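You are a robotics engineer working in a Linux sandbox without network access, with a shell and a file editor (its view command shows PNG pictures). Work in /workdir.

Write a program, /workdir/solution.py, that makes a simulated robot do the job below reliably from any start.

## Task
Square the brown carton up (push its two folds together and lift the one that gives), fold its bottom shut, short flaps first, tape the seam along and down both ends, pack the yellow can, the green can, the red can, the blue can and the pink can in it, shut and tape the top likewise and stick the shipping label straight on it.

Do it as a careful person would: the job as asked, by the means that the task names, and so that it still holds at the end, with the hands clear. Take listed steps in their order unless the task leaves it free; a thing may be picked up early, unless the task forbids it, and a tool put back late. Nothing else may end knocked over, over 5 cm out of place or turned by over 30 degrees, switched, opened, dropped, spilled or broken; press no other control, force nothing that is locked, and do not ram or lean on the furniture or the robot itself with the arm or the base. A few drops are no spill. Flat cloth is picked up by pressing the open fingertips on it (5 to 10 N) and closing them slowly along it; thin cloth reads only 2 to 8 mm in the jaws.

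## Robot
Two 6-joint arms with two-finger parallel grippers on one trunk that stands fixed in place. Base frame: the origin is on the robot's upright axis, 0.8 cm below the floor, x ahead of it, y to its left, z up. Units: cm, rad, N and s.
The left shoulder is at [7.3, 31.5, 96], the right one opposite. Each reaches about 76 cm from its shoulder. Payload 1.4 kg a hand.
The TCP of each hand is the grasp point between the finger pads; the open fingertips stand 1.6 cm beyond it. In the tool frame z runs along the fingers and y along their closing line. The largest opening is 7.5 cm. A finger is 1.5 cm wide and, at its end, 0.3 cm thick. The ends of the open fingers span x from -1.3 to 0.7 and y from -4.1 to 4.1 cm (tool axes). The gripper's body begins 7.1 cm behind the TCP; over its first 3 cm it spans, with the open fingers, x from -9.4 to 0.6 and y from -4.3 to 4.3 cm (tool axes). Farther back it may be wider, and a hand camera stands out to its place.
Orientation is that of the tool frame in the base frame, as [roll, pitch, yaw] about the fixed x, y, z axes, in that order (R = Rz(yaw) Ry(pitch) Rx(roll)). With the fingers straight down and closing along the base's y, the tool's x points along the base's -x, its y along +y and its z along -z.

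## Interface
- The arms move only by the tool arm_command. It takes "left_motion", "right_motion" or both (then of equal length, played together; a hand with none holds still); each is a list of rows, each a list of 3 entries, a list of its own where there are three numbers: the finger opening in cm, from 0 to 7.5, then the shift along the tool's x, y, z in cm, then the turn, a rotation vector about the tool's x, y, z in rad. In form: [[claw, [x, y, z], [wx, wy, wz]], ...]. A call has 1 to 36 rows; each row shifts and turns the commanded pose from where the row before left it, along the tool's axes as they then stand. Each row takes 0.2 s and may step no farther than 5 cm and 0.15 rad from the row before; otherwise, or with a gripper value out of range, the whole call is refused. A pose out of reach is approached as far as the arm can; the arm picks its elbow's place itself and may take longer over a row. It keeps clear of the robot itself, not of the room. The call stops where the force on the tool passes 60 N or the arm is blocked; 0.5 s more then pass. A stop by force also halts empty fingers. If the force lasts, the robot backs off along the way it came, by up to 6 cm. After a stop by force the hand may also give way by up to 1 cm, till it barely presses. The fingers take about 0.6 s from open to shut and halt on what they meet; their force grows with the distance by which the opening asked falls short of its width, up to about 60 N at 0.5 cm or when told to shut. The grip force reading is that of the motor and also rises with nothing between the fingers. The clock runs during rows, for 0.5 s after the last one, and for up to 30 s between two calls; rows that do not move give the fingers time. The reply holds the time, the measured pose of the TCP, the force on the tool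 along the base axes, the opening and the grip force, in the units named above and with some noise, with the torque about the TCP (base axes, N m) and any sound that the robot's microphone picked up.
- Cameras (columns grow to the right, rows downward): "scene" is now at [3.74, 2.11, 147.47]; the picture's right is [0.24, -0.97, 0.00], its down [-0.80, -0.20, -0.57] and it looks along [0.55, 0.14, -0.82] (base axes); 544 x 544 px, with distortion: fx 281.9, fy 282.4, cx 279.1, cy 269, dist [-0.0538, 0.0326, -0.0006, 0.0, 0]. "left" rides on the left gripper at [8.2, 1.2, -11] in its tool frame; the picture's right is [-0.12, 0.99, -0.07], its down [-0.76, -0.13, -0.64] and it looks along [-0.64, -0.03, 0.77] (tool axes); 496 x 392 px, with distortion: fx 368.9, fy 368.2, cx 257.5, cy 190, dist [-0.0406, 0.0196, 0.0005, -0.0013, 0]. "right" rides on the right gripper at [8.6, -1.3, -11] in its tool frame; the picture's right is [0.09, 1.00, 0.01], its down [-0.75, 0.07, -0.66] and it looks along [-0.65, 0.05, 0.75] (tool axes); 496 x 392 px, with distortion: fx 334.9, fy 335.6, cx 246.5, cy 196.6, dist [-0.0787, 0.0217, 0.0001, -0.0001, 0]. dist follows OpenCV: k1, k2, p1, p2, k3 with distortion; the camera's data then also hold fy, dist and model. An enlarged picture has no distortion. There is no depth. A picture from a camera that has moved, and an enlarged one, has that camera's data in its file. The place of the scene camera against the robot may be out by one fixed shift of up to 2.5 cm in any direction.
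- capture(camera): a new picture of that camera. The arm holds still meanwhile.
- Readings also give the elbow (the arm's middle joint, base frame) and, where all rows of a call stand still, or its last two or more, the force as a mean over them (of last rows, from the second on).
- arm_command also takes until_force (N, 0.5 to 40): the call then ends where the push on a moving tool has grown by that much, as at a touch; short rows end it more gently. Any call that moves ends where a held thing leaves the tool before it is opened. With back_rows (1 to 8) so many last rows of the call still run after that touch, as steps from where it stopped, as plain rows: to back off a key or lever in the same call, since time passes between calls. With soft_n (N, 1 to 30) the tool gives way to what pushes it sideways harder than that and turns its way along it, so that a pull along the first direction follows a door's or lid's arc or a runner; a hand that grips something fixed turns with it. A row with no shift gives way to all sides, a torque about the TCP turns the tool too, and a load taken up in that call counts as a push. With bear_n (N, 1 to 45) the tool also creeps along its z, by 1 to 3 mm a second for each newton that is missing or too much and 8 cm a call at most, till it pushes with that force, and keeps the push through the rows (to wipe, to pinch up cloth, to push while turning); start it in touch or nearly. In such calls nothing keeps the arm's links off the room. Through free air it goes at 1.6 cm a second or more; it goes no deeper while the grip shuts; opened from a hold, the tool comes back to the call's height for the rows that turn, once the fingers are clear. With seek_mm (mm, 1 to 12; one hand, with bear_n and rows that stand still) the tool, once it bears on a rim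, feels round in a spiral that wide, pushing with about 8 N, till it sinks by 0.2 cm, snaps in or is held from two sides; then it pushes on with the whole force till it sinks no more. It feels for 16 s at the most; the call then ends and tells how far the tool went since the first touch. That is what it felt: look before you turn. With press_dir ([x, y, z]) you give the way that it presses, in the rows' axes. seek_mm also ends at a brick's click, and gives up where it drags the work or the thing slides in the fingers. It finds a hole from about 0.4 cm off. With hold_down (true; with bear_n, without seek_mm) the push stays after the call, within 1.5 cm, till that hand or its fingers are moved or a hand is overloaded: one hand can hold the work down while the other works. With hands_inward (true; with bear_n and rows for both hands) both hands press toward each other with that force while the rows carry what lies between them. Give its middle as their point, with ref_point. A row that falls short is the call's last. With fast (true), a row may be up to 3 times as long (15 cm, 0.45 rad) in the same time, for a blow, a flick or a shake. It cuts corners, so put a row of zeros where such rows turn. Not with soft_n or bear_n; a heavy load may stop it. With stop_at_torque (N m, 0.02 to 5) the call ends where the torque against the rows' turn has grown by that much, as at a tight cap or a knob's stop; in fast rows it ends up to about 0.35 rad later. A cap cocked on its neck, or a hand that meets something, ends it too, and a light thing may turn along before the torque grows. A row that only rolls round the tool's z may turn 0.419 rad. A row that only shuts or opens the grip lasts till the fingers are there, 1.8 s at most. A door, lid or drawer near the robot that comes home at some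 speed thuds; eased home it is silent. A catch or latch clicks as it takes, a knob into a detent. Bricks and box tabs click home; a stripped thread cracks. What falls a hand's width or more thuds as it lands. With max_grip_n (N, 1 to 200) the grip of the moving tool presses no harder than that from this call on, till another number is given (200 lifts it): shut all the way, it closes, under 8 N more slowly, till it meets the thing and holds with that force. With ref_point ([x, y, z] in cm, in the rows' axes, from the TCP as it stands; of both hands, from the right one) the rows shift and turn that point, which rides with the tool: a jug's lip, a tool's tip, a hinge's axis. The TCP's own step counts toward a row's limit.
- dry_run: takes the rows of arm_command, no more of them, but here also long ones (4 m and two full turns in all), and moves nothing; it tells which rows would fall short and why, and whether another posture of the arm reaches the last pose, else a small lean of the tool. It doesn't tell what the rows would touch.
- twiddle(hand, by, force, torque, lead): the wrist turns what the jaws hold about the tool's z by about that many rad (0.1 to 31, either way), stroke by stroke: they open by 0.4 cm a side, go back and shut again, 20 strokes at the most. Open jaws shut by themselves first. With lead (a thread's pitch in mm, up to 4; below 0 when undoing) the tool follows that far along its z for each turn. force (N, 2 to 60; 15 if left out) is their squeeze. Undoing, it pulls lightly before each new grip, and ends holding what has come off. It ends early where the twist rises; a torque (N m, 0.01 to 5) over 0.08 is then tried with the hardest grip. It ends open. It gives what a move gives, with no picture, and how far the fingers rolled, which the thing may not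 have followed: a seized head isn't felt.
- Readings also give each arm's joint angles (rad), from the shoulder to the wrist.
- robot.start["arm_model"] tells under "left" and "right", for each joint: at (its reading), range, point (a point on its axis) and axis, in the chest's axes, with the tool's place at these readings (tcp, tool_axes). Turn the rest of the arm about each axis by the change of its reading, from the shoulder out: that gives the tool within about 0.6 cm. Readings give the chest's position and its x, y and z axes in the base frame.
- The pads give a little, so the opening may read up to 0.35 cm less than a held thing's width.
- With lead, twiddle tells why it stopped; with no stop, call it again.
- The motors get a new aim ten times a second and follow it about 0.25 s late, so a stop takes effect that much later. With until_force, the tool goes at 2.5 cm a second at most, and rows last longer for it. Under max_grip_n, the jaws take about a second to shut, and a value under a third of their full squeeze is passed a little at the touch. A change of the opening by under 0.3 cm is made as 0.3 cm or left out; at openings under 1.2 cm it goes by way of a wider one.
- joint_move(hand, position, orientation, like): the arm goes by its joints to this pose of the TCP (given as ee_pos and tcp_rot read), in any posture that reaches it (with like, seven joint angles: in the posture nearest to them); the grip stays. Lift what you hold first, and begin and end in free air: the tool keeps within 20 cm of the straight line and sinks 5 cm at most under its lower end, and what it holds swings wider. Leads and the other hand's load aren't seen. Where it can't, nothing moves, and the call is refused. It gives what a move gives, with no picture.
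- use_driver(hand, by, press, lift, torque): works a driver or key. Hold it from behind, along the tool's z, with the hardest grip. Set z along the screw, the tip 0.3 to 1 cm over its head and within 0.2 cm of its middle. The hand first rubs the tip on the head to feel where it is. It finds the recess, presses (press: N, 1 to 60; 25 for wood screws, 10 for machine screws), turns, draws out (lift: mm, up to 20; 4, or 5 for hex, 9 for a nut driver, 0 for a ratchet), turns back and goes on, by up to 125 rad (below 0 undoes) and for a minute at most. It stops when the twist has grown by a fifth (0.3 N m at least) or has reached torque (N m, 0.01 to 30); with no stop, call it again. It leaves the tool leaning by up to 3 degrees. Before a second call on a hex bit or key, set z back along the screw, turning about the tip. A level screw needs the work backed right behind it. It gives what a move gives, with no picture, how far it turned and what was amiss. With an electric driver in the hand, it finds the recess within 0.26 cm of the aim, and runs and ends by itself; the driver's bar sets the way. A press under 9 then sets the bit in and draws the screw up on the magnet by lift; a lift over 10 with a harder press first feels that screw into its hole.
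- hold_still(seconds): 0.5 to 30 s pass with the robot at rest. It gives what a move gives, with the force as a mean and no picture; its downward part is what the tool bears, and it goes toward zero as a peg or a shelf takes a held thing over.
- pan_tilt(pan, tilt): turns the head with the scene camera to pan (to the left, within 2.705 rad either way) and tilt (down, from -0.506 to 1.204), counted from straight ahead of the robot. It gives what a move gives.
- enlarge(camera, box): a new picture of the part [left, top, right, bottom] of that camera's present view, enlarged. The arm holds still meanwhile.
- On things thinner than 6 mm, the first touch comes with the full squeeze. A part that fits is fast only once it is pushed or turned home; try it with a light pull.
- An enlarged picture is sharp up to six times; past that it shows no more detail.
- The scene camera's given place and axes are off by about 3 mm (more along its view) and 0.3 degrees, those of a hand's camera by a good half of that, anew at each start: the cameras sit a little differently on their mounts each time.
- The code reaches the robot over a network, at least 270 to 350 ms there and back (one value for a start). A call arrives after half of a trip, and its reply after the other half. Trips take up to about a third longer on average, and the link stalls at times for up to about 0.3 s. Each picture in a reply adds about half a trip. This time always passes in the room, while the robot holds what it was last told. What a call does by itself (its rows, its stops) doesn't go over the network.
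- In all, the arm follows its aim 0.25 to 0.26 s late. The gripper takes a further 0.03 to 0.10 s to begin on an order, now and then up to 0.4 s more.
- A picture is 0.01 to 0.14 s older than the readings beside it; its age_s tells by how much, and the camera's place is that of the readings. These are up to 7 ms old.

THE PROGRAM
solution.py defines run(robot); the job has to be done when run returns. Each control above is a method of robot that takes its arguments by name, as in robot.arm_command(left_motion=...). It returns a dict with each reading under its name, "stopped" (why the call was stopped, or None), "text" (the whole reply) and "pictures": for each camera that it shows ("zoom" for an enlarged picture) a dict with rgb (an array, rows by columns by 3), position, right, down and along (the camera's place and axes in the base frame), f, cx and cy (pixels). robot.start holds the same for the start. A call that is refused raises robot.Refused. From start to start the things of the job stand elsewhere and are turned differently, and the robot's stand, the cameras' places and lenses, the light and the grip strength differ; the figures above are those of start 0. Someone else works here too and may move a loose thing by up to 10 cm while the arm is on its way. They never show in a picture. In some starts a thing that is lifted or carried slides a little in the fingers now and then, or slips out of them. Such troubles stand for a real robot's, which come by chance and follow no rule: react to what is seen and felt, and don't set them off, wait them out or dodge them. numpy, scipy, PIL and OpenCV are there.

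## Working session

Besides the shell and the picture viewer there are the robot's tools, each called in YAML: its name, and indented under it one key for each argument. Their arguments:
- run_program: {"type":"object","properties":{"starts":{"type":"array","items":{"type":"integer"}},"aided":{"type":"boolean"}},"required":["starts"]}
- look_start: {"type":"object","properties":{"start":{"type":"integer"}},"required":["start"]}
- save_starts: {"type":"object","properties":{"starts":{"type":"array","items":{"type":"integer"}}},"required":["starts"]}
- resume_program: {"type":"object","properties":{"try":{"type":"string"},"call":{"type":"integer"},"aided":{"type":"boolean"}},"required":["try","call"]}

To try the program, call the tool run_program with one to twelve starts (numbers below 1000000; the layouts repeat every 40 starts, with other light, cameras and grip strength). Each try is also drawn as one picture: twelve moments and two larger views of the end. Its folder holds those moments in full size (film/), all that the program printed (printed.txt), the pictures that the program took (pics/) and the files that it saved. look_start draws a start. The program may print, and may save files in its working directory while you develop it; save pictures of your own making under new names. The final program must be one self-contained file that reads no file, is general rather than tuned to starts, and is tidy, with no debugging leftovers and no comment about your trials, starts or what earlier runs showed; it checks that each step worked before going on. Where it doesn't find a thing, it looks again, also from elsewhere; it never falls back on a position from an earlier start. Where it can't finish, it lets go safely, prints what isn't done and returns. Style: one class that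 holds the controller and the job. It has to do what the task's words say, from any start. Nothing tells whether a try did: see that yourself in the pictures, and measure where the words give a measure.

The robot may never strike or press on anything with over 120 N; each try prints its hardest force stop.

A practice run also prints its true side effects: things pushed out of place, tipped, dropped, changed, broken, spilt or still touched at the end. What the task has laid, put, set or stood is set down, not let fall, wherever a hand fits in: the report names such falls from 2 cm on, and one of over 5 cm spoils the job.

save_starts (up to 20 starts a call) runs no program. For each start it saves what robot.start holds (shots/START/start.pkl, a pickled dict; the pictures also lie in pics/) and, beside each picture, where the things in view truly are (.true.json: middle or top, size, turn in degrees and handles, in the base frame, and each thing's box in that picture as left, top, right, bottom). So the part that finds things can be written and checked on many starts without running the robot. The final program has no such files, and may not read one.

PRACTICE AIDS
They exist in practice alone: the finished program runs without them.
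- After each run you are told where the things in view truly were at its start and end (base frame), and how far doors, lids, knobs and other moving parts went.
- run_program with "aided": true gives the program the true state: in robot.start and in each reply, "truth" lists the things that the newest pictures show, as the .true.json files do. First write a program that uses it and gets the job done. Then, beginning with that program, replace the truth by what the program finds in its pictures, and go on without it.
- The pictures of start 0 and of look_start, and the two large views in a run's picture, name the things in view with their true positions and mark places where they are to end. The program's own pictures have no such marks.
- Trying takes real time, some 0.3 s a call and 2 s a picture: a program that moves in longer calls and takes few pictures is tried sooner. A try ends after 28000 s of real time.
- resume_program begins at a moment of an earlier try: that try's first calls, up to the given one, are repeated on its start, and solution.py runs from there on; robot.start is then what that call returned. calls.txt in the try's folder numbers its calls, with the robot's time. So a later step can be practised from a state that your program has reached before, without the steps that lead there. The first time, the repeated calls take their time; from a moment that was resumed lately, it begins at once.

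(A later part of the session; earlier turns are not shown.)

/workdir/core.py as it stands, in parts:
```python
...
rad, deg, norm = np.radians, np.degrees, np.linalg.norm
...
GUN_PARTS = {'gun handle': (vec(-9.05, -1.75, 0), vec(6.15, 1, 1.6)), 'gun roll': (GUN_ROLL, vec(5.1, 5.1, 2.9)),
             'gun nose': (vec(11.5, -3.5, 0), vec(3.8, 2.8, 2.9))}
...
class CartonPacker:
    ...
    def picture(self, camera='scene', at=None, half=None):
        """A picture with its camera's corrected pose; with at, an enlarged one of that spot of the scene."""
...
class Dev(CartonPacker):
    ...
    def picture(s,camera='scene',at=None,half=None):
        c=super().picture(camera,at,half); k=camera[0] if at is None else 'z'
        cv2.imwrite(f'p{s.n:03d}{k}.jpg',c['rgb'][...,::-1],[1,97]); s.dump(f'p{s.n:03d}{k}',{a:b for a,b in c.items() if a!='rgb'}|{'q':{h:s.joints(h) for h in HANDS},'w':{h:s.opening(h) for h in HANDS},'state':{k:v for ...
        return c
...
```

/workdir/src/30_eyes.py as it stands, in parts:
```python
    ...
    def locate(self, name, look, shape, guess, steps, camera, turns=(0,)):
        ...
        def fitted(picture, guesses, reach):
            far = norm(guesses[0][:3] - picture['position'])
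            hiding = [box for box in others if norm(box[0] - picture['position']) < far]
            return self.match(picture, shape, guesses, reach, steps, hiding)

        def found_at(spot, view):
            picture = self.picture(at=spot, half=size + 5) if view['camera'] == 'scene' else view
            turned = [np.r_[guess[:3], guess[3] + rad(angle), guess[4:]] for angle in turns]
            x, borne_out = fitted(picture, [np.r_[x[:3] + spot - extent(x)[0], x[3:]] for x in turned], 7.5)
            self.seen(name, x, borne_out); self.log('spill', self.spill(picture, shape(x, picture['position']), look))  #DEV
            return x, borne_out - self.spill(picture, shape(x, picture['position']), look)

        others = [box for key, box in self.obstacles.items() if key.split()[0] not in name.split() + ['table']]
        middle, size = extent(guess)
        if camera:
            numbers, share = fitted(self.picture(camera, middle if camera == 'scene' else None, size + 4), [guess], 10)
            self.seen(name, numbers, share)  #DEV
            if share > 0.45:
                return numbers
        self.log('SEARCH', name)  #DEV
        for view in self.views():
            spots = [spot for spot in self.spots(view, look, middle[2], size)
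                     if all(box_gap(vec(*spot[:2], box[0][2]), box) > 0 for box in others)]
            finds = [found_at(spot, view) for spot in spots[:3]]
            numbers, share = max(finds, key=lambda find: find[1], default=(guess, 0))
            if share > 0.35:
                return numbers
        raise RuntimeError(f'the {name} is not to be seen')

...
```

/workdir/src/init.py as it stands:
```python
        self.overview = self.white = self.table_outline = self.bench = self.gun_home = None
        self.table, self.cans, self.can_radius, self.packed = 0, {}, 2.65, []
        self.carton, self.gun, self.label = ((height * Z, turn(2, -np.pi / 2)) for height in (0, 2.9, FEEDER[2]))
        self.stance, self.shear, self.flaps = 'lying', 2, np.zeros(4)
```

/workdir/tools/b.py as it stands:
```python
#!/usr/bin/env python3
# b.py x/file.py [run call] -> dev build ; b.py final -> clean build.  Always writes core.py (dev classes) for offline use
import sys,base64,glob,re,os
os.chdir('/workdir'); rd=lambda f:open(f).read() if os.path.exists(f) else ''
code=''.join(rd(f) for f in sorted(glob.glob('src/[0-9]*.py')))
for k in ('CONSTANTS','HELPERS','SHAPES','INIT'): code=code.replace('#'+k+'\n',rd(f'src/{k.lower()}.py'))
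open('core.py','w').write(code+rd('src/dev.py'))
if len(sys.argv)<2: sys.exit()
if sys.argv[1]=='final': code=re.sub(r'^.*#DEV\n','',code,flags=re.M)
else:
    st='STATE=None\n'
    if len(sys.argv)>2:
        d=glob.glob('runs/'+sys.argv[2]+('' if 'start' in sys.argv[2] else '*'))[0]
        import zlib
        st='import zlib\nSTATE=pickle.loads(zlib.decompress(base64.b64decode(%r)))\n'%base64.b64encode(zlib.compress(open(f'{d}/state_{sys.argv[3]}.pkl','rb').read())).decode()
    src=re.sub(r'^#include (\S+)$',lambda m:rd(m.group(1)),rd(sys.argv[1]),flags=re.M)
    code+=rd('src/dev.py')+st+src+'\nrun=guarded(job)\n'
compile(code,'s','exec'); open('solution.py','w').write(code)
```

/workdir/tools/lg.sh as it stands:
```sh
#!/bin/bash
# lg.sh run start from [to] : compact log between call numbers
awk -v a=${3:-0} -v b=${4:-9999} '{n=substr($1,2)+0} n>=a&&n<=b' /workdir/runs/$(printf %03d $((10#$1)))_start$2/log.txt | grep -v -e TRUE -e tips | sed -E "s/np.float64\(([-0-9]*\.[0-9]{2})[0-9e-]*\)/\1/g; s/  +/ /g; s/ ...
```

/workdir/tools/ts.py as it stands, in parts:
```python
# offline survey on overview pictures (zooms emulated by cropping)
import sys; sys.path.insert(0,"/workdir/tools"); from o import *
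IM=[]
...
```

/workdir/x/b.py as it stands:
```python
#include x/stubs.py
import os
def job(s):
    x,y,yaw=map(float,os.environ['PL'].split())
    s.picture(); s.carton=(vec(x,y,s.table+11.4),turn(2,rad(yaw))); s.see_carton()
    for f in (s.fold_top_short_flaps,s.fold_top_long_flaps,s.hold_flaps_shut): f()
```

```bash
cd /workdir && cat > /tmp/e.py <<'E'
import sys; sys.path.insert(0,"/workdir/tools"); from ed import *
sub('30_eyes.py',"""            far = norm(guesses[0][:3] - picture['position'])
            hiding = [box for box in others if norm(box[0] - picture['position']) < far]
""",'''            """What is nearer is left out, and so is the gun, whose colours are those of the carton and of a can."""
            far = norm(guesses[0][:3] - picture['position'])
            hiding = [box for key, box in others.items() if key in GUN_PARTS or norm(box[0] - picture['position']) < far]
''',"others = [box for key, box in self.obstacles.items() if key.split()[0] not in name.split() + ['table']]","others = {key: box for key, box in self.obstacles.items() if key.split()[0] not in name.split() + ['table']}",
"> 0 for box in others)]","> 0 for box in others.values())]")
E
python3 /tmp/e.py && python3 tools/b.py && python3 tools/ts.py 085_start53 084_start53 086_start81| cut -c1-200; for s in 81 90 88; do echo == $s; W=150 tools/lg.sh 086 $s | grep -v "can \[\|SEARCH" | sed -n 5,26p; done
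```

```text
085_start53 6s table -1.2 n 17 carton (0.6, 0) gun (1.7, 0) label (1.2, 91) cans [0.0, 0.4, 0.5, 0.1, 0.3] []
084_start53 6s table -1.4 n 17 carton (0.7, 0) gun (1.7, 1) label (1.2, 90) cans [0.1, 0.3, 0.3, 0.2, 0.3] []
086_start81 6s table -0.5 n 17 carton (0.2, 0) gun (0.9, -1) label (0.4, 90) cans [0.2, 0.2, 0.1, 0.3, 0.1] []
== 81
[116] CP lay_carton_open t 175.6
[116] place [44 4 74.03] -75.0 {'leaflet': 1.6, 'gun handle': 1.4, 'red': 1.7, 'blue': -1.0}
[120] gripped | l [58.7 14.2 79.2] lag [-0.1 0 -0.5] F [-1 0 2] w 5.33
[128] see carton [36.6 5.5 74 -75 2 0 0 0 0] 0.95 T lw2
[129] pressed | l [34.4 10.9 75.2] lag [-0.2 0.2 0.3] F [0 -0 -9] w 0.0 | r [41.2 -14.3 75.4] lag [-0.2 0.1 0.6] F [1 -0 -10] w 0.0
[130] slid | l [37.3 10.4 75.2] lag [-4.8 1.2 0.4] F [6 -0 -9] w 0.0 | r [43.8 -15 75.4] lag [-5 0.9 0.6] F [6 -2 -10] w 0.0
[131] pushed | l [45.1 8.7 75.2] lag [3.1 -0.4 0.4] F [2 -1 -7] w 0.0 | r [51.6 -16.8 75.5] lag [2.8 -0.9 0.7] F [3 -1 -9] w 0.0
[133] see carton [46.6 3.5 74 -76 2 0 0 0 0] 0.95 T lw2
[133] room -0.38 2.81
[133] place [42 6 74.03] -90.0 {'gun handle': 1.4, 'green': 1.1}
[136] see carton [46.5 3.4 74 -76 2 0 0 0 0] 0.94 T lw2
[137] pressed | l [40.7 7.9 75.1] lag [-0.1 0.2 0.3] F [0 -0 -8] w 0.0 | r [46.9 -17.5 75.4] lag [-0.1 0 0.6] F [1 0 -10] w 0.0
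[138] slid | l [39.4 10.4 75.2] lag [1.9 -1.1 0.4] F [-2 1 -8] w 0.0 | r [40.9 -15.6 75.5] lag [3.4 -1.1 0.7] F [-4 3 -8] w 0.0
[139] pushed | l [37.7 11.7 75.2] lag [0.2 0.2 0.4] F [-2 1 -7] w 0.0 | r [37.5 -14.3 75.5] lag [0 0.2 0.6] F [-4 3 -9] w 0.0
[141] see carton [42.5 6 74 -90 2 0 0 0 0] 0.95 T lw2
[141] room 1.1 0.5
[141] CP room t 234.3
[144] see carton [42.3 6.2 74 -90 2 0 0 0 0] 0.95 T lw2
[145] expect a hand does not get down to its fold [-0.2 0 0.7] [0.1 -0.2 5]
[146] TROUBLE a hand does not get down to its fold
[152] see carton [42.5 6.2 74 -90 2 0 0 0 0] 0.95 T 
[152] CP lay_carton_open t 255.6
== 90
[116] CP lay_carton_open t 162.1
[116] place [42 6 74.31] -90.0 {'yellow': -3.2, 'green': -1.9, 'red': 1.7}
[120] gripped | l [48.4 29.5 79.4] lag [-0.2 0 -0.3] F [-0 0 2] w 5.47
[128] gripped | l [35.2 21.7 79.6] lag [-0.2 0.1 -0.1] F [-0 -0 1] w 5.46
[136] see carton [34.7 6.2 74.3 -106 2 0 0 0 0] 0.95 T lw2
[137] pressed | l [37.3 11.2 75.6] lag [-0.1 0.1 0.5] F [0 -0 -10] w 0.0 | r [30.2 -13.7 75.7] lag [-0.2 0.2 0.6] F [1 -0 -13] w 0.0
[138] slid | l [41.7 11.6 75.3] lag [-1.6 0.1 0.2] F [2 0 -8] w 0.0 | r [40.5 -14.5 75.8] lag [-2.8 -0 0.7] F [4 -1 -11] w 0.0
[139] pushed | l [43.7 11.4 75.4] lag [0.4 -0.1 0.2] F [2 -0 -9] w 0.0 | r [44.1 -14.7 75.9] lag [0.8 -0.2 0.8] F [4 -0 -11] w 0.0
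[141] see carton [42.8 5.8 74.3 -90 2 0 0 0 0] 0.95 T lw2
[141] room 1.06 0.88
[141] CP room t 217.5
[144] see carton [42.6 5.8 74.3 -89 2 0 0 0 0] 0.96 T lw2
[145] expect a hand does not get down to its fold [-0.2 0.1 0.6] [0 0.1 5.2]
[146] TROUBLE a hand does not get down to its fold
[152] see carton [42.6 5.7 74.3 -89 2 0 0 0 0] 0.96 T 
[152] CP lay_carton_open t 237.7
[152] place [42 6 74.31] -90.0 {'red': 1.7}
[155] see carton [42.6 5.7 74.3 -89 2 0 0 0 0] 0.95 T lw2
[156] pressed | l [37.9 11.1 75.6] lag [-0.1 -0 0.4] F [0 -0 -10] w 0.0 | r [38.1 -14.7 75.7] lag [-0.3 0.2 0.6] F [1 -0 -10] w 0.0
[157] slid | l [37.9 11.1 75.4] lag [0.4 -0.4 0.3] F [-0 0 -9] w 0.0 | r [38 -14.5 75.9] lag [0.5 0 0.8] F [-0 0 -10] w 0.0
[158] pushed | l [37.9 11.2 75.4] lag [0.4 -0.3 0.3] F [-1 1 -9] w 0.0 | r [38 -14.5 75.9] lag [0.5 0 0.8] F [-1 1 -11] w 0.0
[160] see carton [42.7 5.8 74.3 -90 2 0 0 0 0] 0.95 T lw2
== 88
[116] CP lay_carton_open t 177.1
[116] place [42 8 73.9] -90.0 {'green': 2.0, 'red': -0.8, 'blue': -2.5}
[120] gripped | l [56.1 23.2 79.6] lag [-0.2 -0.1 -0.4] F [-0 0 1] w 5.43
[128] gripped | l [33.6 -29.8 79.5] lag [-0.2 -0.3 0.1] F [-0 2 1] w 0.0
[134] gripped | l [34.1 -28.9 79.4] lag [-0.2 -0.2 0] F [-0 1 0] w 0.0
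[140] gripped | l [34.6 -27.7 79.4] lag [-0.1 -0.2 0] F [-0 1 0] w 0.0
[148] TROUBLE the red can could not be gripped
[154] see carton [39.7 9.2 73.9 -89 2 0 0 0 0] 0.96 T 
[154] CP lay_carton_open t 254.7
[154] place [42 8 73.9] -90.0 {'green': 2.0, 'red': -1.8}
[158] gripped | l [33.7 28.2 79.9] lag [-0.2 0 -0] F [0 -0 0] w 5.39
[166] see carton [39.7 9.2 73.9 -89 2 0 0 0 0] 0.95 T lw2
[167] pressed | l [35.7 14.6 75.4] lag [-0.2 -0.1 0.7] F [1 -0 -11] w 0.0 | r [36.1 -11.2 75.9] lag [-0.2 0.1 1.2] F [1 0 -13] w 0.0
[168] slid | l [35.9 14.6 75.4] lag [-2.5 1.1 0.7] F [3 -1 -12] w 0.0 | r [36.2 -11.3 75.8] lag [-2.1 1.2 1.1] F [3 -2 -14] w 0.0
[169] pushed | l [36 14.6 75.5] lag [-2.4 1.1 0.8] F [5 -2 -14] w 0.0 | r [36.3 -11.3 75.8] lag [-2 1.2 1.1] F [7 -4 -15] w 0.0
[171] see carton [39.8 9.2 73.9 -90 2 0 0 0 0] 0.95 T lw2
[171] room -0.23 2.61
[171] place [42 8 73.9] -90.0 {'green': 2.0}
[174] see carton [39.7 9.1 73.9 -89 2 0 0 0 0] 0.95 T lw2
[175] pressed | l [35.6 14.7 75.4] lag [-0.3 0.1 0.7] F [1 -0 -11] w 0.0 | r [36 -11.3 75.8] lag [-0.3 0.1 1.1] F [1 -0 -13] w 0.0
[176] slid | l [35.7 14.7 75.4] lag [-2.6 1.2 0.7] F [3 -1 -12] w 0.0 | r [36 -11.3 75.8] lag [-2.2 1.2 1.1] F [3 -2 -14] w 0.0
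[177] pushed | l [35.8 14.7 75.5] lag [-2.4 1.2 0.8] F [6 -3 -13] w 0.0 | r [36.2 -11.4 75.8] lag [-2.1 1.1 1.1] F [7 -4 -14] w 0.0
```

```bash
cd /workdir && W=150 tools/lg.sh 086 85 | grep -v "can \[\|SEARCH" | tail -n +5 | head -150; cat src/55_fold.py
```

```text
[116] CP lay_carton_open t 178.0
[116] place [40 4 73.08] -105.0 {'yellow': 1.3, 'green': -2.0, 'red': -0.2, 'pink': -2.7}
[120] gripped | l [55.7 25.5 78.9] lag [-0.1 0 -0.4] F [-0 -0 1] w 4.93
[128] gripped | l [41.4 21.4 79] lag [-0.2 -0 -0.3] F [-0 0 2] w 4.93
[136] gripped | l [58.7 10.1 78.6] lag [-0.2 -0.1 -0.4] F [-1 0 1] w 4.93
[144] see carton [38.3 4 73.1 -36 2 0 0 0 0] 0.93 T lw2
[145] pressed | l [32.3 5.4 73.8] lag [-0.2 0.1 -0] F [0 -0 -7] w 0.0 | r [53.4 -9.6 74.1] lag [-0.1 0.3 0.3] F [0 -0 -8] w 0.0
[146] slid | l [39.1 9.9 73.9] lag [0 -0 0] F [0 -0 -8] w 0.0 | r [35.2 -15.5 74.3] lag [2.9 -0.3 0.4] F [-4 2 -7] w 0.0
[147] pushed | l [39.6 9.9 73.9] lag [0.5 -0 0] F [-0 -0 -7] w 0.0 | r [33.5 -15.1 74.2] lag [1.2 0.1 0.4] F [-5 2 -8] w 0.0
[149] see carton [41 4.2 73.1 -103 2 0 0 0 0] 0.94 T lw2
[149] room 0.84 1.37
[149] CP room t 255.1
[152] see carton [41 4.4 73.1 -103 2 0 0 0 0] 0.95 T lw2
[153] expect a hand does not get down to its fold [-0.3 0 0.3] [-0.2 -0.2 0.3]
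[153] level 73.08 0.03 0.57
[155] seated | l [43.3 14.5 73.3] lag [-0.1 0.2 -0.3] F [0 -0 0] w 0.0 | r [35.3 -19.8 74.7] lag [-0.2 -0.3 -0.1] F [0 2 -1] w 1.51
[157] lifted | l [43.3 14.1 73.3] lag [-0.1 -0.3 -0.1] F [-4 -15 -2] w 0.0 | r [35.5 -18.8 79] lag [-0.2 -0 -0.2] F [4 16 -2] w 1.57
[158] see carton [41 4.5 73.3 -103 17 0 0 0 0] 0.94 T lw18
[159] 104 | l [43.3 14.4 73.2] lag [-0 -0.1 -0.2] F [-1 -2 -1] w 0.0 | r [39.8 -0.8 88.7] lag [0.1 0.5 -0.2] F [-0 1 -2] w 1.48
[164] see carton [40.7 3.9 73.3 -103 55 0 0 0 0] 0.95 T lw54
[164] CP stand_carton_up t 290.6
[167] see carton [40.7 3.9 73.3 -103 56 0 0 0 0] 0.93 T lw54
[174] see carton [38.5 -1.1 91.9 -73 58 1 -0 -3 6] 0.92 T bb2 lw58
[174] CP true_carton_up t 315.7
[177] see carton [38.4 -1.6 91.9 -73 54 -1 1 -3 1] 0.94 T bb2 lw58 rt1
[185] see carton [38.8 0 91.9 -89 88 0 2 -2 4] 0.94 T bb2 lw88
[185] CP shut_bottom t 339.4
[188] see carton [38.7 0 91.9 -89 88 0 0 -2 4] 0.92 T bb2 lw88
[198] see carton [38.9 0 91.9 -89 87 1 1 -4 0] 0.94 T bb-2 fb-1 lw86
[199] expect a short flap does not fold [-0.2 -0.1 -0.4] [0.1 0 -0.3]
[202] see carton [38.9 -0.2 91.9 -91 87 65 65 -4 0] 0.94 T bb-2 fb-2 lb52 lw87 rb52 rt1
[203] expect a short flap does not go down [-0.2 0.1 0] [0.1 0.1 0.1]
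[205] see carton [38.9 -0.2 91.9 -91 87 95 95 -3 -1] 0.94 T bb-2 fb-2 lb80 lw87 rb80 rt1
[206] expect a short flap does not go down [-0 -0.1 0.2] [-0.2 0.1 0.3]
[208] see carton [38.9 -0.2 91.9 -91 87 95 95 -3 -1] 0.95 T bb-2 fb-2 lb100 lw87 rb100 rt1
[208] CP shorts t 397.2
[211] see carton [38.9 -0.1 91.9 -90 88 95 95 -3 -1] 0.89 T bb-2 fb-2 lb100 lw87 rb100
[217] see carton [40.5 -1 91.9 -16 87 95 95 -1 0] 0.89 T bb-2 lb94 lw87 rb95
[220] see carton [40.6 -0.9 91.9 -16 87 96 95 -1 -1] 0.93 T bb-2 bt1 lb94 lw87 rb95
[222] expect the right long flap does not fold [-0.1 -0 0.3]
[224] see carton [40.7 -0.3 91.9 -16 87 92 88 50 -0] 0.93 T bb2 fb47 lb90 lw87 rb90
[226] expect the left long flap does not fold [-0 0.5 0.3]
[228] see carton [40.7 -0.1 91.9 -16 86 91 95 52 44] 0.94 T bb47 bt1 fb52 lb90 lw87 rb90
[228] CP tape_bottom t 446.5
[230] see tape gun [31.5 -38.7 73.3 -80] 0.87 off [0.4 -0.1 -2.7 0.4]
[232] see tape gun [31.6 -39.2 73.3 -80] 0.86 off [0.5 -0.6 -2.7 0.4]
[233] STOP stopped in row 6 (right hand): the force on the tool passed its limit at 60 N (the readings are from after the stop); the commanded pose is
[233] TROUBLE a move failed: stopped in row 6 (right hand): the force on the tool passed its limit at 60 N (the readings are from after the stop); the
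[239] see carton [40.7 -0.1 91.9 -16 86 91 95 52 44] 0.94 T 
[239] CP tape_bottom t 470.7
[241] see tape gun [31.8 -38.9 73.3 -78] 0.86 off [0.7 -0.3 -2.7 1.7]
[246] see carton [40.9 0 91.9 -16 87 92 95 49 46] 0.91 T bb47 fb52 lb90 lw87
[247] expect the long flaps do not go down [-0.4 0.4 -0.5]
[248] see carton [40.8 -0.5 91.9 -16 86 90 90 95 89] 0.92 T bb90 fb90 lb90 lw87 rb90
[252] roll [11.5 -6 8 -6] at [11.76 -0.06 -5.75] F [-6 1 -2] lean 8 rips 1
[253] roll [11.76 -1.5 14 -4.5 1] at [11.96 0.04 -1.31] F [-4 1 -1] lean 14 rips 2
[254] roll [11.96 -1.1 14 -4.5 0.7] at [11.9 0.1 -1] F [-5 -0 1] lean 14 rips 0
[255] roll [11.96 -0.75 14 -4.5 0.7] at [11.92 0.07 -0.76] F [-5 -1 1] lean 14 rips 0
[256] roll [11.96 -0.4 14 -4.5 0.7] at [11.64 0.19 0.01] F [-4 1 -1] lean 14 rips 0
[257] roll [11.96 -0.05 14 -2.5 0.7] at [11.6 0.09 0.34] F [-2 0 -1] lean 14 rips 0
[258] roll [11.96 0.3 14 -2.5 0.7] at [11.48 0.06 0.53] F [-2 0 -0] lean 13 rips 0
[259] roll [11.96 0.65 14 -2.5 0.7] at [11.32 0.05 0.75] F [-2 -0 -0] lean 13 rips 0
[260] roll [11.96 1 14 -2.5 0.7] at [10.06 0.02 1.07] F [-1 1 -2] lean 11 rips 1
[261] roll [10.76 1.17 14] at [10.64 0 1.29] F [0 1 -1] lean 13 rips 0
[262] roll [10.76 1.19 14 0 -5.5] at [10.45 -0.18 0.91] F [0 -0 -6] lean 13 rips 0
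[263] roll [6.46 1.29 3 -1 -6] at [5.84 -0.33 0.91] F [-1 0 -6] lean 2 rips 1
[268] roll [-9.5 0.91 43 -1 -4.5] at [-10.15 0.39 1.1] F [-1 -1 -4] lean 42 rips 9
[269] roll [-10.2 1.1 45 -0.5 -4] at [-10.57 0.31 1.13] F [-1 -1 -3] lean 44 rips 0
[270] roll [-10.7 1.1 45 -0.5 -4] at [-12.11 -0.7 -0.94] F [1 1 -3] lean 42 rips 0
[271] roll [-12.11 -0.6 54 4 -1] at [-11.75 -0.61 -0.94] F [4 1 -1] lean 54 rips 0
[272] roll [-11.75 -5.1 54 4.5 -1.5] at [-11.81 -0.08 -5.27] F [5 0 -2] lean 54 rips 2
[273] TEXT heard: snap
[273] roll [-12.31 -5.57 28 5] at [-12.24 0.57 -4.91] F [5 1 -2] lean 28 rips 0
[274] roll [-15.31 7 30] at [-15.4 0.23 7.21] F [-0 -1 0] lean 30 rips 0
[283] see tape gun [32.4 -39.8 73.3 -77] 0.89 off [0.7 -0.5 -2.7 2.3]
[283] CP turn_carton_over t 576.6
[286] see carton [40.8 -0.6 91.9 -16 86 90 90 91 91] 0.95 T bb90 bt-2 fb90 ft1 lb90 lw87 rb90
[287] squeezed | l [42.6 6.7 85] lag [-0.4 -0.2 0.3] F [-5 -7 -0] w 0.0 | r [38.7 -8.6 85.5] lag [0.3 0.2 0.8] F [3 10 -3] w 4.96
[288] lifted | l [42.6 7.2 102.7] lag [-0.5 -0.3 0.4] F [-5 -7 -3] w 0.0 | r [38.7 -7.6 101.4] lag [-0.2 -0.1 -0.8] F [4 12 1] w 4.99
[290] rolled | l [42.9 7.3 102.7] lag [-0.2 -0.1 0.4] F [-6 -7 -4] w 0.0 | r [38.3 -7.3 102.7] lag [-0.5 0.2 0.5] F [4 10 -2] w 4.99
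[292] lowered | l [42.4 7.1 90.4] lag [-0.7 -0.4 -0.9] F [-3 -6 2] w 0.0 | r [38.3 -7.9 92.6] lag [-0.3 0.4 1.3] F [3 9 -4] w 4.99
[294] lowered | l [42.7 7.2 81.7] lag [-0.4 -0.3 -0.2] F [-4 -7 1] w 0.0 | r [38.7 -8 83.6] lag [0.1 0.4 1.7] F [3 9 -5] w 4.99
[298] see carton [40.9 0.1 84.7 -16 93 -3 3 -1 0] 0.95 T bt-1 ft1 rt1
[298] CP turn_carton t 611.5
[301] see carton [40.8 0.2 84.7 -16 92 -2 3 -1 0] 0.94 T bt-1 ft1 rt1
[307] see carton [38 8.8 84.7 -17 92 -2 3 -2 2] 0.95 T ft1 rt1
[308] CP pack_can yellow t 635.2
[312] gripped | l [59.3 34.1 78.7] lag [-0.5 -0.2 -0.4] F [-2 -0 3] w 4.93
[315] see carton [38 8.8 84.7 -17 92 -2 2 -2 2] 0.95 T ft1 lw87 rt1
[319] in | l [43 3.1 77.1] lag [-0.4 -0.2 0.2] F [0 0 0] w 4.93
[321] set | l [43.2 4.4 79.8] lag [-0.9 0.2 -0.7] F [0 0 1] w 5.83
[322] CP pack_can green t 662.0
[326] gripped | l [45.2 33.7 79.5] lag [-0.4 -0.3 -0.3] F [-1 -0 3] w 4.93
[329] see carton [37.6 8.8 84.7 -18 90 -2 1 -1 2] 0.95 T ft1 lw87 rt1
[333] in | l [36.1 5 77.3] lag [-0.2 -0.5 0.4] F [0 1 0] w 4.93
[335] set | l [36.1 6.4 81.1] lag [-0.5 -0.3 -0.1] F [1 1 2] w 5.83
[336] CP pack_can red t 690.5
[340] gripped | l [47.2 44.2 79.4] lag [-0.5 -0.1 -0.4] F [-0 0 1] w 4.9
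[343] see carton [37.6 8.8 84.7 -18 91 -2 2 -2 1] 0.95 T ft1 lw87 rt1
[347] in | l [29.6 7 77.4] lag [-0.2 -0.6 0.5] F [0 1 0] w 4.9
[349] set | l [29.7 8.5 81.2] lag [-0.5 -0.3 -0.1] F [1 1 2] w 5.8
[350] CP pack_can blue t 720.8
[354] gripped | l [32.3 46 79.4] lag [-0.6 -0.4 -0.3] F [0 0 4] w 4.96
[357] see carton [37.6 8.8 84.7 -18 91 -1 0 -2 1] 0.93 T ft1 lw87 rt1
[361] in | l [42.3 11 76.8] lag [-0.2 -0.4 0.4] F [0 0 -1] w 4.96
[363] set | l [41.9 11.3 80.5] lag [-0.6 -0.1 -0.3] F [0 0 2] w 5.86
[364] CP pack_can pink t 748.5
[368] gripped | l [33.5 33.6 79.7] lag [-0.4 -0.4 -0] F [0 1 2] w 4.96
[371] see carton [37.6 8.8 84.7 -18 91 -1 1 -2 1] 0.93 T ft1 lw87 rt1
[375] in | l [34.9 13.3 76.8] lag [-0.1 -0.4 0.5] F [1 1 -3] w 4.96
[377] set | l [34.4 13.5 80.8] lag [-0.7 -0.2 -0] F [1 1 -0] w 5.86
[378] CP shut_top t 777.1
[381] see carton [37.6 8.8 84.7 -18 91 -1 2 -2 2] 0.94 T ft1 rt1
[387] see carton [39 5.4 84.7 0 91 -3 3 1 3] 0.94 T ft1 rt1
[390] see carton [38.8 5.1 84.7 0 91 -0 1 3 0] 0.89 T ft1 lw87 rt1
[397] CP splayed t 812.2
[400] see carton [38.7 5 84.7 0 91 0 0 0 1] 0.89 T ft-1 lw87 rt1
[402] expect the near short flap does not fold [0.1 -0.3 -0.8]
[404] see carton [37.7 5.1 84.7 1 91 89 0 -2 3] 0.87 T ft-1 lt1 rt96
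[406] expect the far short flap does not fold [-0.7 -0.4 -0.6]
[408] see carton [38.1 5 84.7 1 91 94 37 -1 2] 0.82 T ft-1 lt12 rt96
[409] expect the short flaps do not go down [-0.6 0.2 -0.6]
[411] see carton [38.1 5.2 84.7 1 91 96 96 -3 4] 0.82 T ft-1 lt12 rt96
[411] CP shorts t 850.9
[414] TEXT right hand out of reach, approached as far as the arm can: row 4 (row 4: the arm would meet the other arm; short by 0.6 cm and 0.017 rad)
[416] TROUBLE a move failed: out of reach
[422] see carton [38.9 5.9 84.7 7 94 91 55 6 -1] 0.95 T 
[422] CP shut_top t 876.1
[425] see carton [38.5 5.9 84.7 7 94 83 72 -3 0] 0.94 T ft1 lt12 lw87 rt57
[432] CP splayed t 896.7
[435] see carton [41.7 6.4 84.7 8 94 136 78 0 -1] 0.87 T bt-1 ft-1 lt12 lw87 rt57
[438] see carton [41.7 6.9 84.7 8 94 96 78 -4 3] 0.81 T bt-1 ft-1 lt12 lw87 rt57
[440] expect the near short flap does not fold [-0.8 -1.4 -2.2]
[441] TROUBLE the near short flap does not fold
[444] LEANT 17.63
[447] see carton [34.7 5.2 84.7 7 94 96 53 -1 0] 0.95 T bt-1
[447] CP shut_top t 935.0
[450] see carton [34.7 5.1 84.7 7 94 95 53 -0 -1] 0.95 T bt-1 ft-1 lt14 lw87 rt57
[456] see carton [38.5 5.8 84.7 -1 94 94 97 -2 4] 0.93 T ft-1 lt14 lw87 rt57
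[459] see carton [37.9 5 84.7 -2 94 96 96 4 -2] 0.91 T ft-1 lt14 lw87 rt57
[466] CP splayed t 970.1
[469] see carton [40.7 5 84.7 -2 93 125 75 -1 0] 0.86 T bt-1 ft-1 lt14 lw87 rt57
[472] see carton [40.7 5 84.7 -2 93 109 96 -1 -0] 0.83 T bt-1 ft-1 lt14 lw87 rt57
[474] expect the near short flap does not fold [-1 -1.3 -1.9]
[475] TROUBLE the near short flap does not fold
[475] FAILED | the near short flap does not fold
[478] LEANT 16.81
[480] CP end t 1008.3

    # ------------------------------------------------------------------ folding

    def splay_long_flaps(self, rock=0):
        """Bends both a little outward, so that the short flaps pass between them.

        For want of reach, the empty carton may be rocked toward the robot meanwhile.
        """
        def pinch(hand, height, opening, angle=0):
            out, ahead = -SIDE[hand] * Y, np.sign((self.carton[0] - ARMS[hand][1]) @ self.carton[1][:, 0]) * X
            place, lean = (2, 0.4) if hand == 'left' and not rock else (-6, 1.1)
            flap = out * WIDTH / 2 + out[1] * X * rock * angle / 160, rotation(np.cross(Z, out) * rad(angle))
            return placed(flap, (height * Z + place * ahead, frame(lean * ahead - Z, -ahead), opening, NIL))

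        self.approach(**{hand: lambda hand=hand: pinch(hand, 10.5, 4.5) for hand in HANDS[::-1]})
        self.move_both(self.carton, pinch, [(9.5, 4.5), (6, 4.5)])
        self.grip(0, *HANDS)
        (p, axes), edge = self.carton, vec(0, -WIDTH / 2, -HEIGHT - FLAP)
        rocked = axes @ turn(0, rad(rock))
        self.move_both((p + (axes - rocked) @ edge, rocked), pinch, [(6, 0, 14)], spin=0.06, dwell=1)
        self.snap('splayed', p)  #DEV
        self.move_both(self.carton, pinch, [(6, 0, 3)], spin=0.06)
        self.grip(3, *HANDS)
        self.move_both(self.carton, pinch, [(10.5, 3, 1)])
        self.flaps[2:] = -3

    def fold_bottom_short_flaps(self):
        """Folds both at once, and then so far into the carton that they spring back to level."""
        def fork(hand, angle, radius=6.3, force=0):
            return on_flap(SIDE[hand] * X, 0.3 * Y, angle, radius, force, np.interp(angle, (60, 80), (4, 0)))

        def poke(hand, angle, radius=3.6, force=0):
            return on_flap(SIDE[hand] * X, 0.3 * Y, angle, radius, force, 0, np.interp(angle, (90, 140), (8, 3.5)), -2 * Y)

        self.approach(**{hand: lambda hand=hand: fork(hand, -12, 9.5) for hand in HANDS})
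        self.move_both(self.carton, fork, [(-12, 9), (-12,), (-5,)] + [(a, 6.3, min(a / 3, 3.5)) for a in range(0, 101, 5)], step=0.6)
        self.expect('a short flap does not fold', *HANDS)
        self.move_both(self.carton, lambda hand, a: on_flap(SIDE[hand] * X, 0.3 * Y, a, 6.3), [(85,), (65,), (45,)])
        self.move_both(self.carton, poke, [(45,)])
        self.flaps[:2] = 65
        self.see_carton()
        for deepest in (150, 165, 170):
            angles = np.linspace(55, deepest, 10)
            self.move_both(self.carton, poke, [(a, 3.6, np.interp(a, (60, 120), (0, 4))) for a in angles], step=1, dwell=2)
            self.expect('a short flap does not go down', *HANDS)
            self.move_both(self.carton, poke, [(a,) for a in angles[::-2]] + [(45, 4), (8, 9)])
            self.flaps[:2] = 95
            if self.see_carton()[:2].min() > 92 and deepest > 150:
                break

    def turn_carton(self, goal):
        """Leads the carton by a long flap to a pose."""
        def reach(grasp):
            return self.margin(grasp[0], *[placed(pose, changed(grasp[1], 5 * Z)) for pose in poses])

        if apart(self.carton, goal) < 2.5:
            return
        poses = [between(self.carton, goal, t) for t in np.linspace(0, 1, 7)]
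        hand, pinch = max(((hand, (vec(x, y * WIDTH / 2, 6), frame(lean * X - Z, camera * X), 5, NIL))
                           for hand, x, y, lean, camera in product(HANDS, (-5, 5), (-1, 1), (-0.5, 0.5), (-1, 1))), key=reach)
        self.park(OTHER[hand])
        self.approach(**{hand: lambda: changed(pinch, 5 * Z)})
        self.move(self.carton, **{hand: [changed(pinch, 4 * Z), pinch]})
        self.grip(0, hand)
        self.move(**{hand: [placed(pose, changed(pinch, opening=0)) for pose in poses]})
        self.grip(5, hand)
        self.nudge(hand, 5 * Z)
        self.carton = goal
        self.see_carton()

    @staticmethod
    def long_fork(hand, angle, radius=6.3, force=0, give=0, opening=None):
        """The aim for folding the long flap on the hand's own side."""
        opening = np.interp(angle, (60, 80), (3.5, 0)) if opening is None else opening
        tilt, lean = (np.interp(angle, (0, 45), (18, 26)), 0.25) if hand == 'left' else (28, 0.2)
        out = -SIDE[hand] * Y
        return on_flap(out, lean * X, angle, radius, force, opening, tilt, -give * np.cos(rad(angle)) * out)

    def fold_bottom_long_flaps(self):
        """Creases one after the other, while the other hand keeps the carton from sliding."""
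        fork = self.long_fork
        stroke = [(a, np.interp(a, (80, 95), (5, 8))) for a in (15, 30, 45, 60, 70, 80, 90, 95)]
        self.approach(**{hand: lambda hand=hand: fork(hand, 0, 9.5, give=-1.5) for hand in HANDS})
        self.move(self.carton, right=[fork('right', 0, give=-1.2), fork('right', 0)],
                  left=[fork('left', 0, 3.5, give=-0.8), fork('left', 0, 3.5)])
        self.move(self.carton, 0.8, right=[fork('right', a, 6.3, f, 0.7) for a, f in stroke],
                  left=[fork('left', 0, 3.5, f * max(np.cos(rad(a)), 0)) for a, f in stroke], dwell=1)
        self.expect('the right long flap does not fold', 'right')
        self.move(self.carton, 2, right=[fork('right', a, opening=0) for a in (75, 60, 45, 30)] + [fork('right', 20, 3.2, opening=0)],
                  left=[fork('left', 0, 3.5, give=-1), fork('left', 0, give=-1.2)])
        self.flaps[2] = 48
        self.see_carton()
        self.move(self.carton, 0.8, left=fork('left', 0),
                  right=[fork('right', a, 3.2, f, opening=0) for a, f in ((45, 2), (60, 6), (75, 9), (92, 14))])
        anchor = fork('right', 92, 3.2, 14)
        self.move(self.carton, 0.8, left=[fork('left', a, 6.3, f, 1) for a, f in stroke],
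                  right=[changed(anchor, force=anchor[3] + f * max(np.cos(rad(a)), 0) * Y) for a, f in stroke], dwell=1)
        self.expect('the left long flap does not fold', 'left')
        self.move(self.carton, 2, left=[fork('left', a, opening=0) for a in (75, 60, 45, 30)] + [fork('left', 20, 9, opening=0)],
                  right=[fork('right', a, 3.2, opening=0) for a in (75, 60, 45, 30)] + [fork('right', 0, 9, opening=0)])
        self.flaps[3] = 48
        if self.see_carton()[2:].min() < 30:
            raise RuntimeError('the long flaps are not creased')

    def turn_carton_over(self):
        """Lifts it between a left fingertip, as the pivot, and the open right fingers, which roll it round."""
        def pivot(height, gap=0, force=0):
            way = turn(1, -rad(np.interp(height, (12, 29), (20, 60)))) @ -Z
            return touch(vec(0, wall + gap, height), frame(0.4 * way - Y, -X - way[0] * Z), 0, -force * Y)

        def roller(height, roll, tilt, gap=0, force=0):
            axes = turn(0, -rad(tilt)) @ turn(1, rad(roll + 12)) @ frame(Y, X)
            return touch(vec(0, -wall - gap - 2.6 * np.sin(rad(tilt)), height), axes, 5, force * Y)

        wall, start, top, end, squeeze = (WIDTH + BOARD) / 2, 11.4, 29, 7.6, 10
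        down = (-(HEIGHT + FLAP) * Z, EYE)
        self.approach(left=lambda: placed(down, pivot(start + 2, 4)), right=lambda: placed(down, roller(start + 2, 22, 18, 4)))
        foot, goal = (self.carton[0] + down[0], self.carton[1]), (self.bench, turn(2, rad(-16)))
        self.move(foot, 0.7, left=[pivot(start, 2), pivot(start), pivot(start, 0, squeeze)],
                  right=[roller(start, 10, 18, 2), roller(start, 0, 18), roller(start, 0, 18, 0, squeeze)], dwell=1)
        self.show('squeezed')  #DEV
        self.move(left=[placed(foot, pivot(20, 0, squeeze)), placed(goal, pivot(top, 0, squeeze))],
                  right=[placed(foot, roller(20, 0, 13, 0, squeeze)), placed(goal, roller(top, 0, 0, 0, squeeze))])
        self.show('lifted'); self.snap('lifted', goal[0] + 29 * Z)  #DEV
        self.move(goal, right=[roller(top, roll, 0, 0, squeeze) for roll in range(30, 181, 30)])
        self.show('rolled'); self.snap('rolled', goal[0] + 29 * Z)  #DEV
        for height in (18, end + 1):
            self.move(goal, left=pivot(height, 0, squeeze), right=roller(height, 180, 20, 0, squeeze))
            self.show('lowered'); self.snap('lowered', goal[0] + height * Z)  #DEV
        self.move(goal, 0.5, left=[pivot(end - 0.3, 0, squeeze), pivot(end - 0.3)],
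                  right=[roller(end - 0.3, 180, 20, 0, squeeze), roller(end - 0.3, 180, 20)])
        self.move(goal, left=[pivot(end, 2), pivot(end + 6, 4)], right=[roller(end, 180, 20, 2), roller(end + 6, 180, 20, 4)])
        self.stance, self.flaps = 'upright', np.zeros(4)
        self.carton, self.shear = (goal[0] + (HEIGHT + BOARD) * Z, goal[1]), 180 - self.shear
        self.see_carton()

    def fold_top_short_flaps(self):
        """Folds one after the other onto the cans, and leaves one left fingertip on each, since they spring back."""
        def near(angle, radius=5.8, force=0, give=0):
            return on_flap(-X, 0.3 * Y, angle, radius, force, np.interp(angle, (65, 85), (4.5, 0)), 40,
                           vec(give * np.cos(rad(angle)), -0.5, 0))

        def far(angle, radius=6.2, force=0, give=0):
            return on_flap(X, -0.3 * Y, angle, radius, force, 4, min(angle / 5, 12) - radius,
                           vec(-give * np.cos(rad(angle)), 0.5, 0))

        def bridge(angle, force=0):
            return on_flap(X, -0.3 * Y, angle, 6.9, force, 7.5, 0, 4.2 * Y)

        down = 90 + 8 * (self.carton[0][2] - 0.5 - self.cans['pink'][2])
        stroke = [(a, np.interp(a, (35, 60), (6, 4))) for a in (10, 20, 30, 45, 60, 75, 90, down)]
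        self.approach(left=lambda: far(0, 9.5, give=-2), right=lambda: near(0, 9.5, give=-2))
        self.move(self.carton, right=[near(0, give=-1.3), near(0)], left=[far(0, 3, give=-1.3), far(0, 3)])
        self.move(self.carton, 0.6, right=[near(a, np.interp(a, (65, 90), (5.8, 5)), f, 0.5) for a, f in stroke] + [near(down, 5, 15)],
                  left=[far(0, 3, f * max(np.cos(rad(a)), 0)) for a, f in stroke])
        self.expect('the near short flap does not fold', 'right')
        self.move(self.carton, left=[far(0, 3, give=-1.3), far(0, give=-1.5)])
        self.flaps[0] = down
        self.see_carton()
        hold, along = self.aim['right'], self.carton[1][:, 0]
        self.move(self.carton, left=far(0))
        self.move(step=0.6, left=[placed(self.carton, far(a, 6.2, f, 1)) for a, f in stroke],
                  right=[changed(hold, force=hold[3] + f * max(np.cos(rad(a)), 0) * along) for a, f in stroke])
        self.expect('the far short flap does not fold', 'left')
        self.move(self.carton, left=[far(a) for a in (80, 65, 50, 35)] + [bridge(35)])
        self.flaps[1] = 55
        self.see_carton()
        self.move(self.carton, 0.6, left=[bridge(a) for a in np.linspace(40, down, 6)] + [bridge(down, 18)])
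        self.expect('the short flaps do not go down', 'left')
        self.move(self.carton, right=[changed(near(down, 5), way) for way in (NIL, vec(-4, -1, 2), vec(-7, -2, 10))])
        self.flaps[:2] = down
        self.see_carton()

    def fold_top_long_flaps(self):
        """The right hand folds its flap and keeps it down, so that the left one is free to crease the other."""
        def right(angle, radius=5.9, force=0, give=0):
            return on_flap(-Y, 0.1 * X, angle, radius, force, np.interp(angle, (60, 80), (3.2, 0)),
                           np.interp(angle, (70, 90), (45, 38)), 8 * X + give * np.cos(rad(angle)) * Y)

        def left(*arguments, **options):
            return placed((5.5 * X, EYE), self.long_fork('left', *arguments, **options))

        angles = (15, 30, 40, 50, 60, 70, 80, 90)
        self.travel('right', right(0, 9, give=-2.5), self.carton)
        self.move(self.carton, right=[right(0, give=-1.2), right(0)])
        hold, across = self.aim['left'], self.carton[1][:, 1]
        self.move(step=0.8, right=[placed(self.carton, right(a, np.interp(a, (60, 90), (5.9, 5)), 6, 0.7)) for a in angles],
                  left=[changed(hold, force=hold[3] - 5 * np.cos(rad(a)) * across) for a in angles])
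        self.expect('the right long flap does not fold', 'right')
        self.move(left=[changed(hold), changed(hold, 10 * Z + across)])
        anchor = on_flap(-Y, 0.2 * X, 91, 5, 14, 0, 28, 8 * X)
        self.move(self.carton, right=anchor)
        self.flaps[:3] = 90
        self.travel('left', left(0, 9.5, give=-1.5), self.carton)
        self.see_carton()
        hold = self.aim['right']
        self.move(self.carton, left=[left(0, give=-1.2), left(0)])
        self.move(step=0.8, left=[placed(self.carton, left(a, 6.3, 5, 1)) for a in angles], dwell=1,
                  right=[changed(hold, force=hold[3] + 5 * np.cos(rad(a)) * across) for a in angles])
        self.expect('the left long flap does not fold', 'left')
        self.move(self.carton, 2, left=[left(95, 6.3, 8)] + [left(a, opening=0) for a in (75, 60, 45, 30)] + [left(20, 10, opening=0)])
        self.flaps[3] = 48
        self.see_carton()

    def slide_shut_carton(self, goal):
        """Both hands lead the carton to a pose as they press on its top; then the right one lets go."""
        p, axes = self.carton
        holds = {hand: placed((-p @ axes, axes.T), changed(self.aim[hand], force=-12 * Z)) for hand in HANDS}
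        self.move(**{hand: [placed(between(self.carton, goal, t), holds[hand]) for t in (0, 0.5, 1)] for hand in HANDS},
                  step=0.8)
        self.move(goal, right=[changed(holds['right']), changed(holds['right'], vec(4, -6, 3))])
        self.move(goal, left=changed(holds['left'], force=-24 * Z))
        self.carton = goal

    def turn_shut_carton(self, goal):
        def press(hand, height, force=0):
            return touch(vec(0, -5.5 * SIDE[hand], height + 0.2), self.long_fork(hand, 90)[1], 0, -force * Z)

        self.approach(**{hand: lambda hand=hand: press(hand, 5) for hand in HANDS})
        self.move_both(self.carton, press, [(0,), (0, 12)])
        self.slide_shut_carton(goal)
        self.move(goal, left=[press('left', 0), press('left', 7)])
        self.park('left')
        self.see_carton()
```

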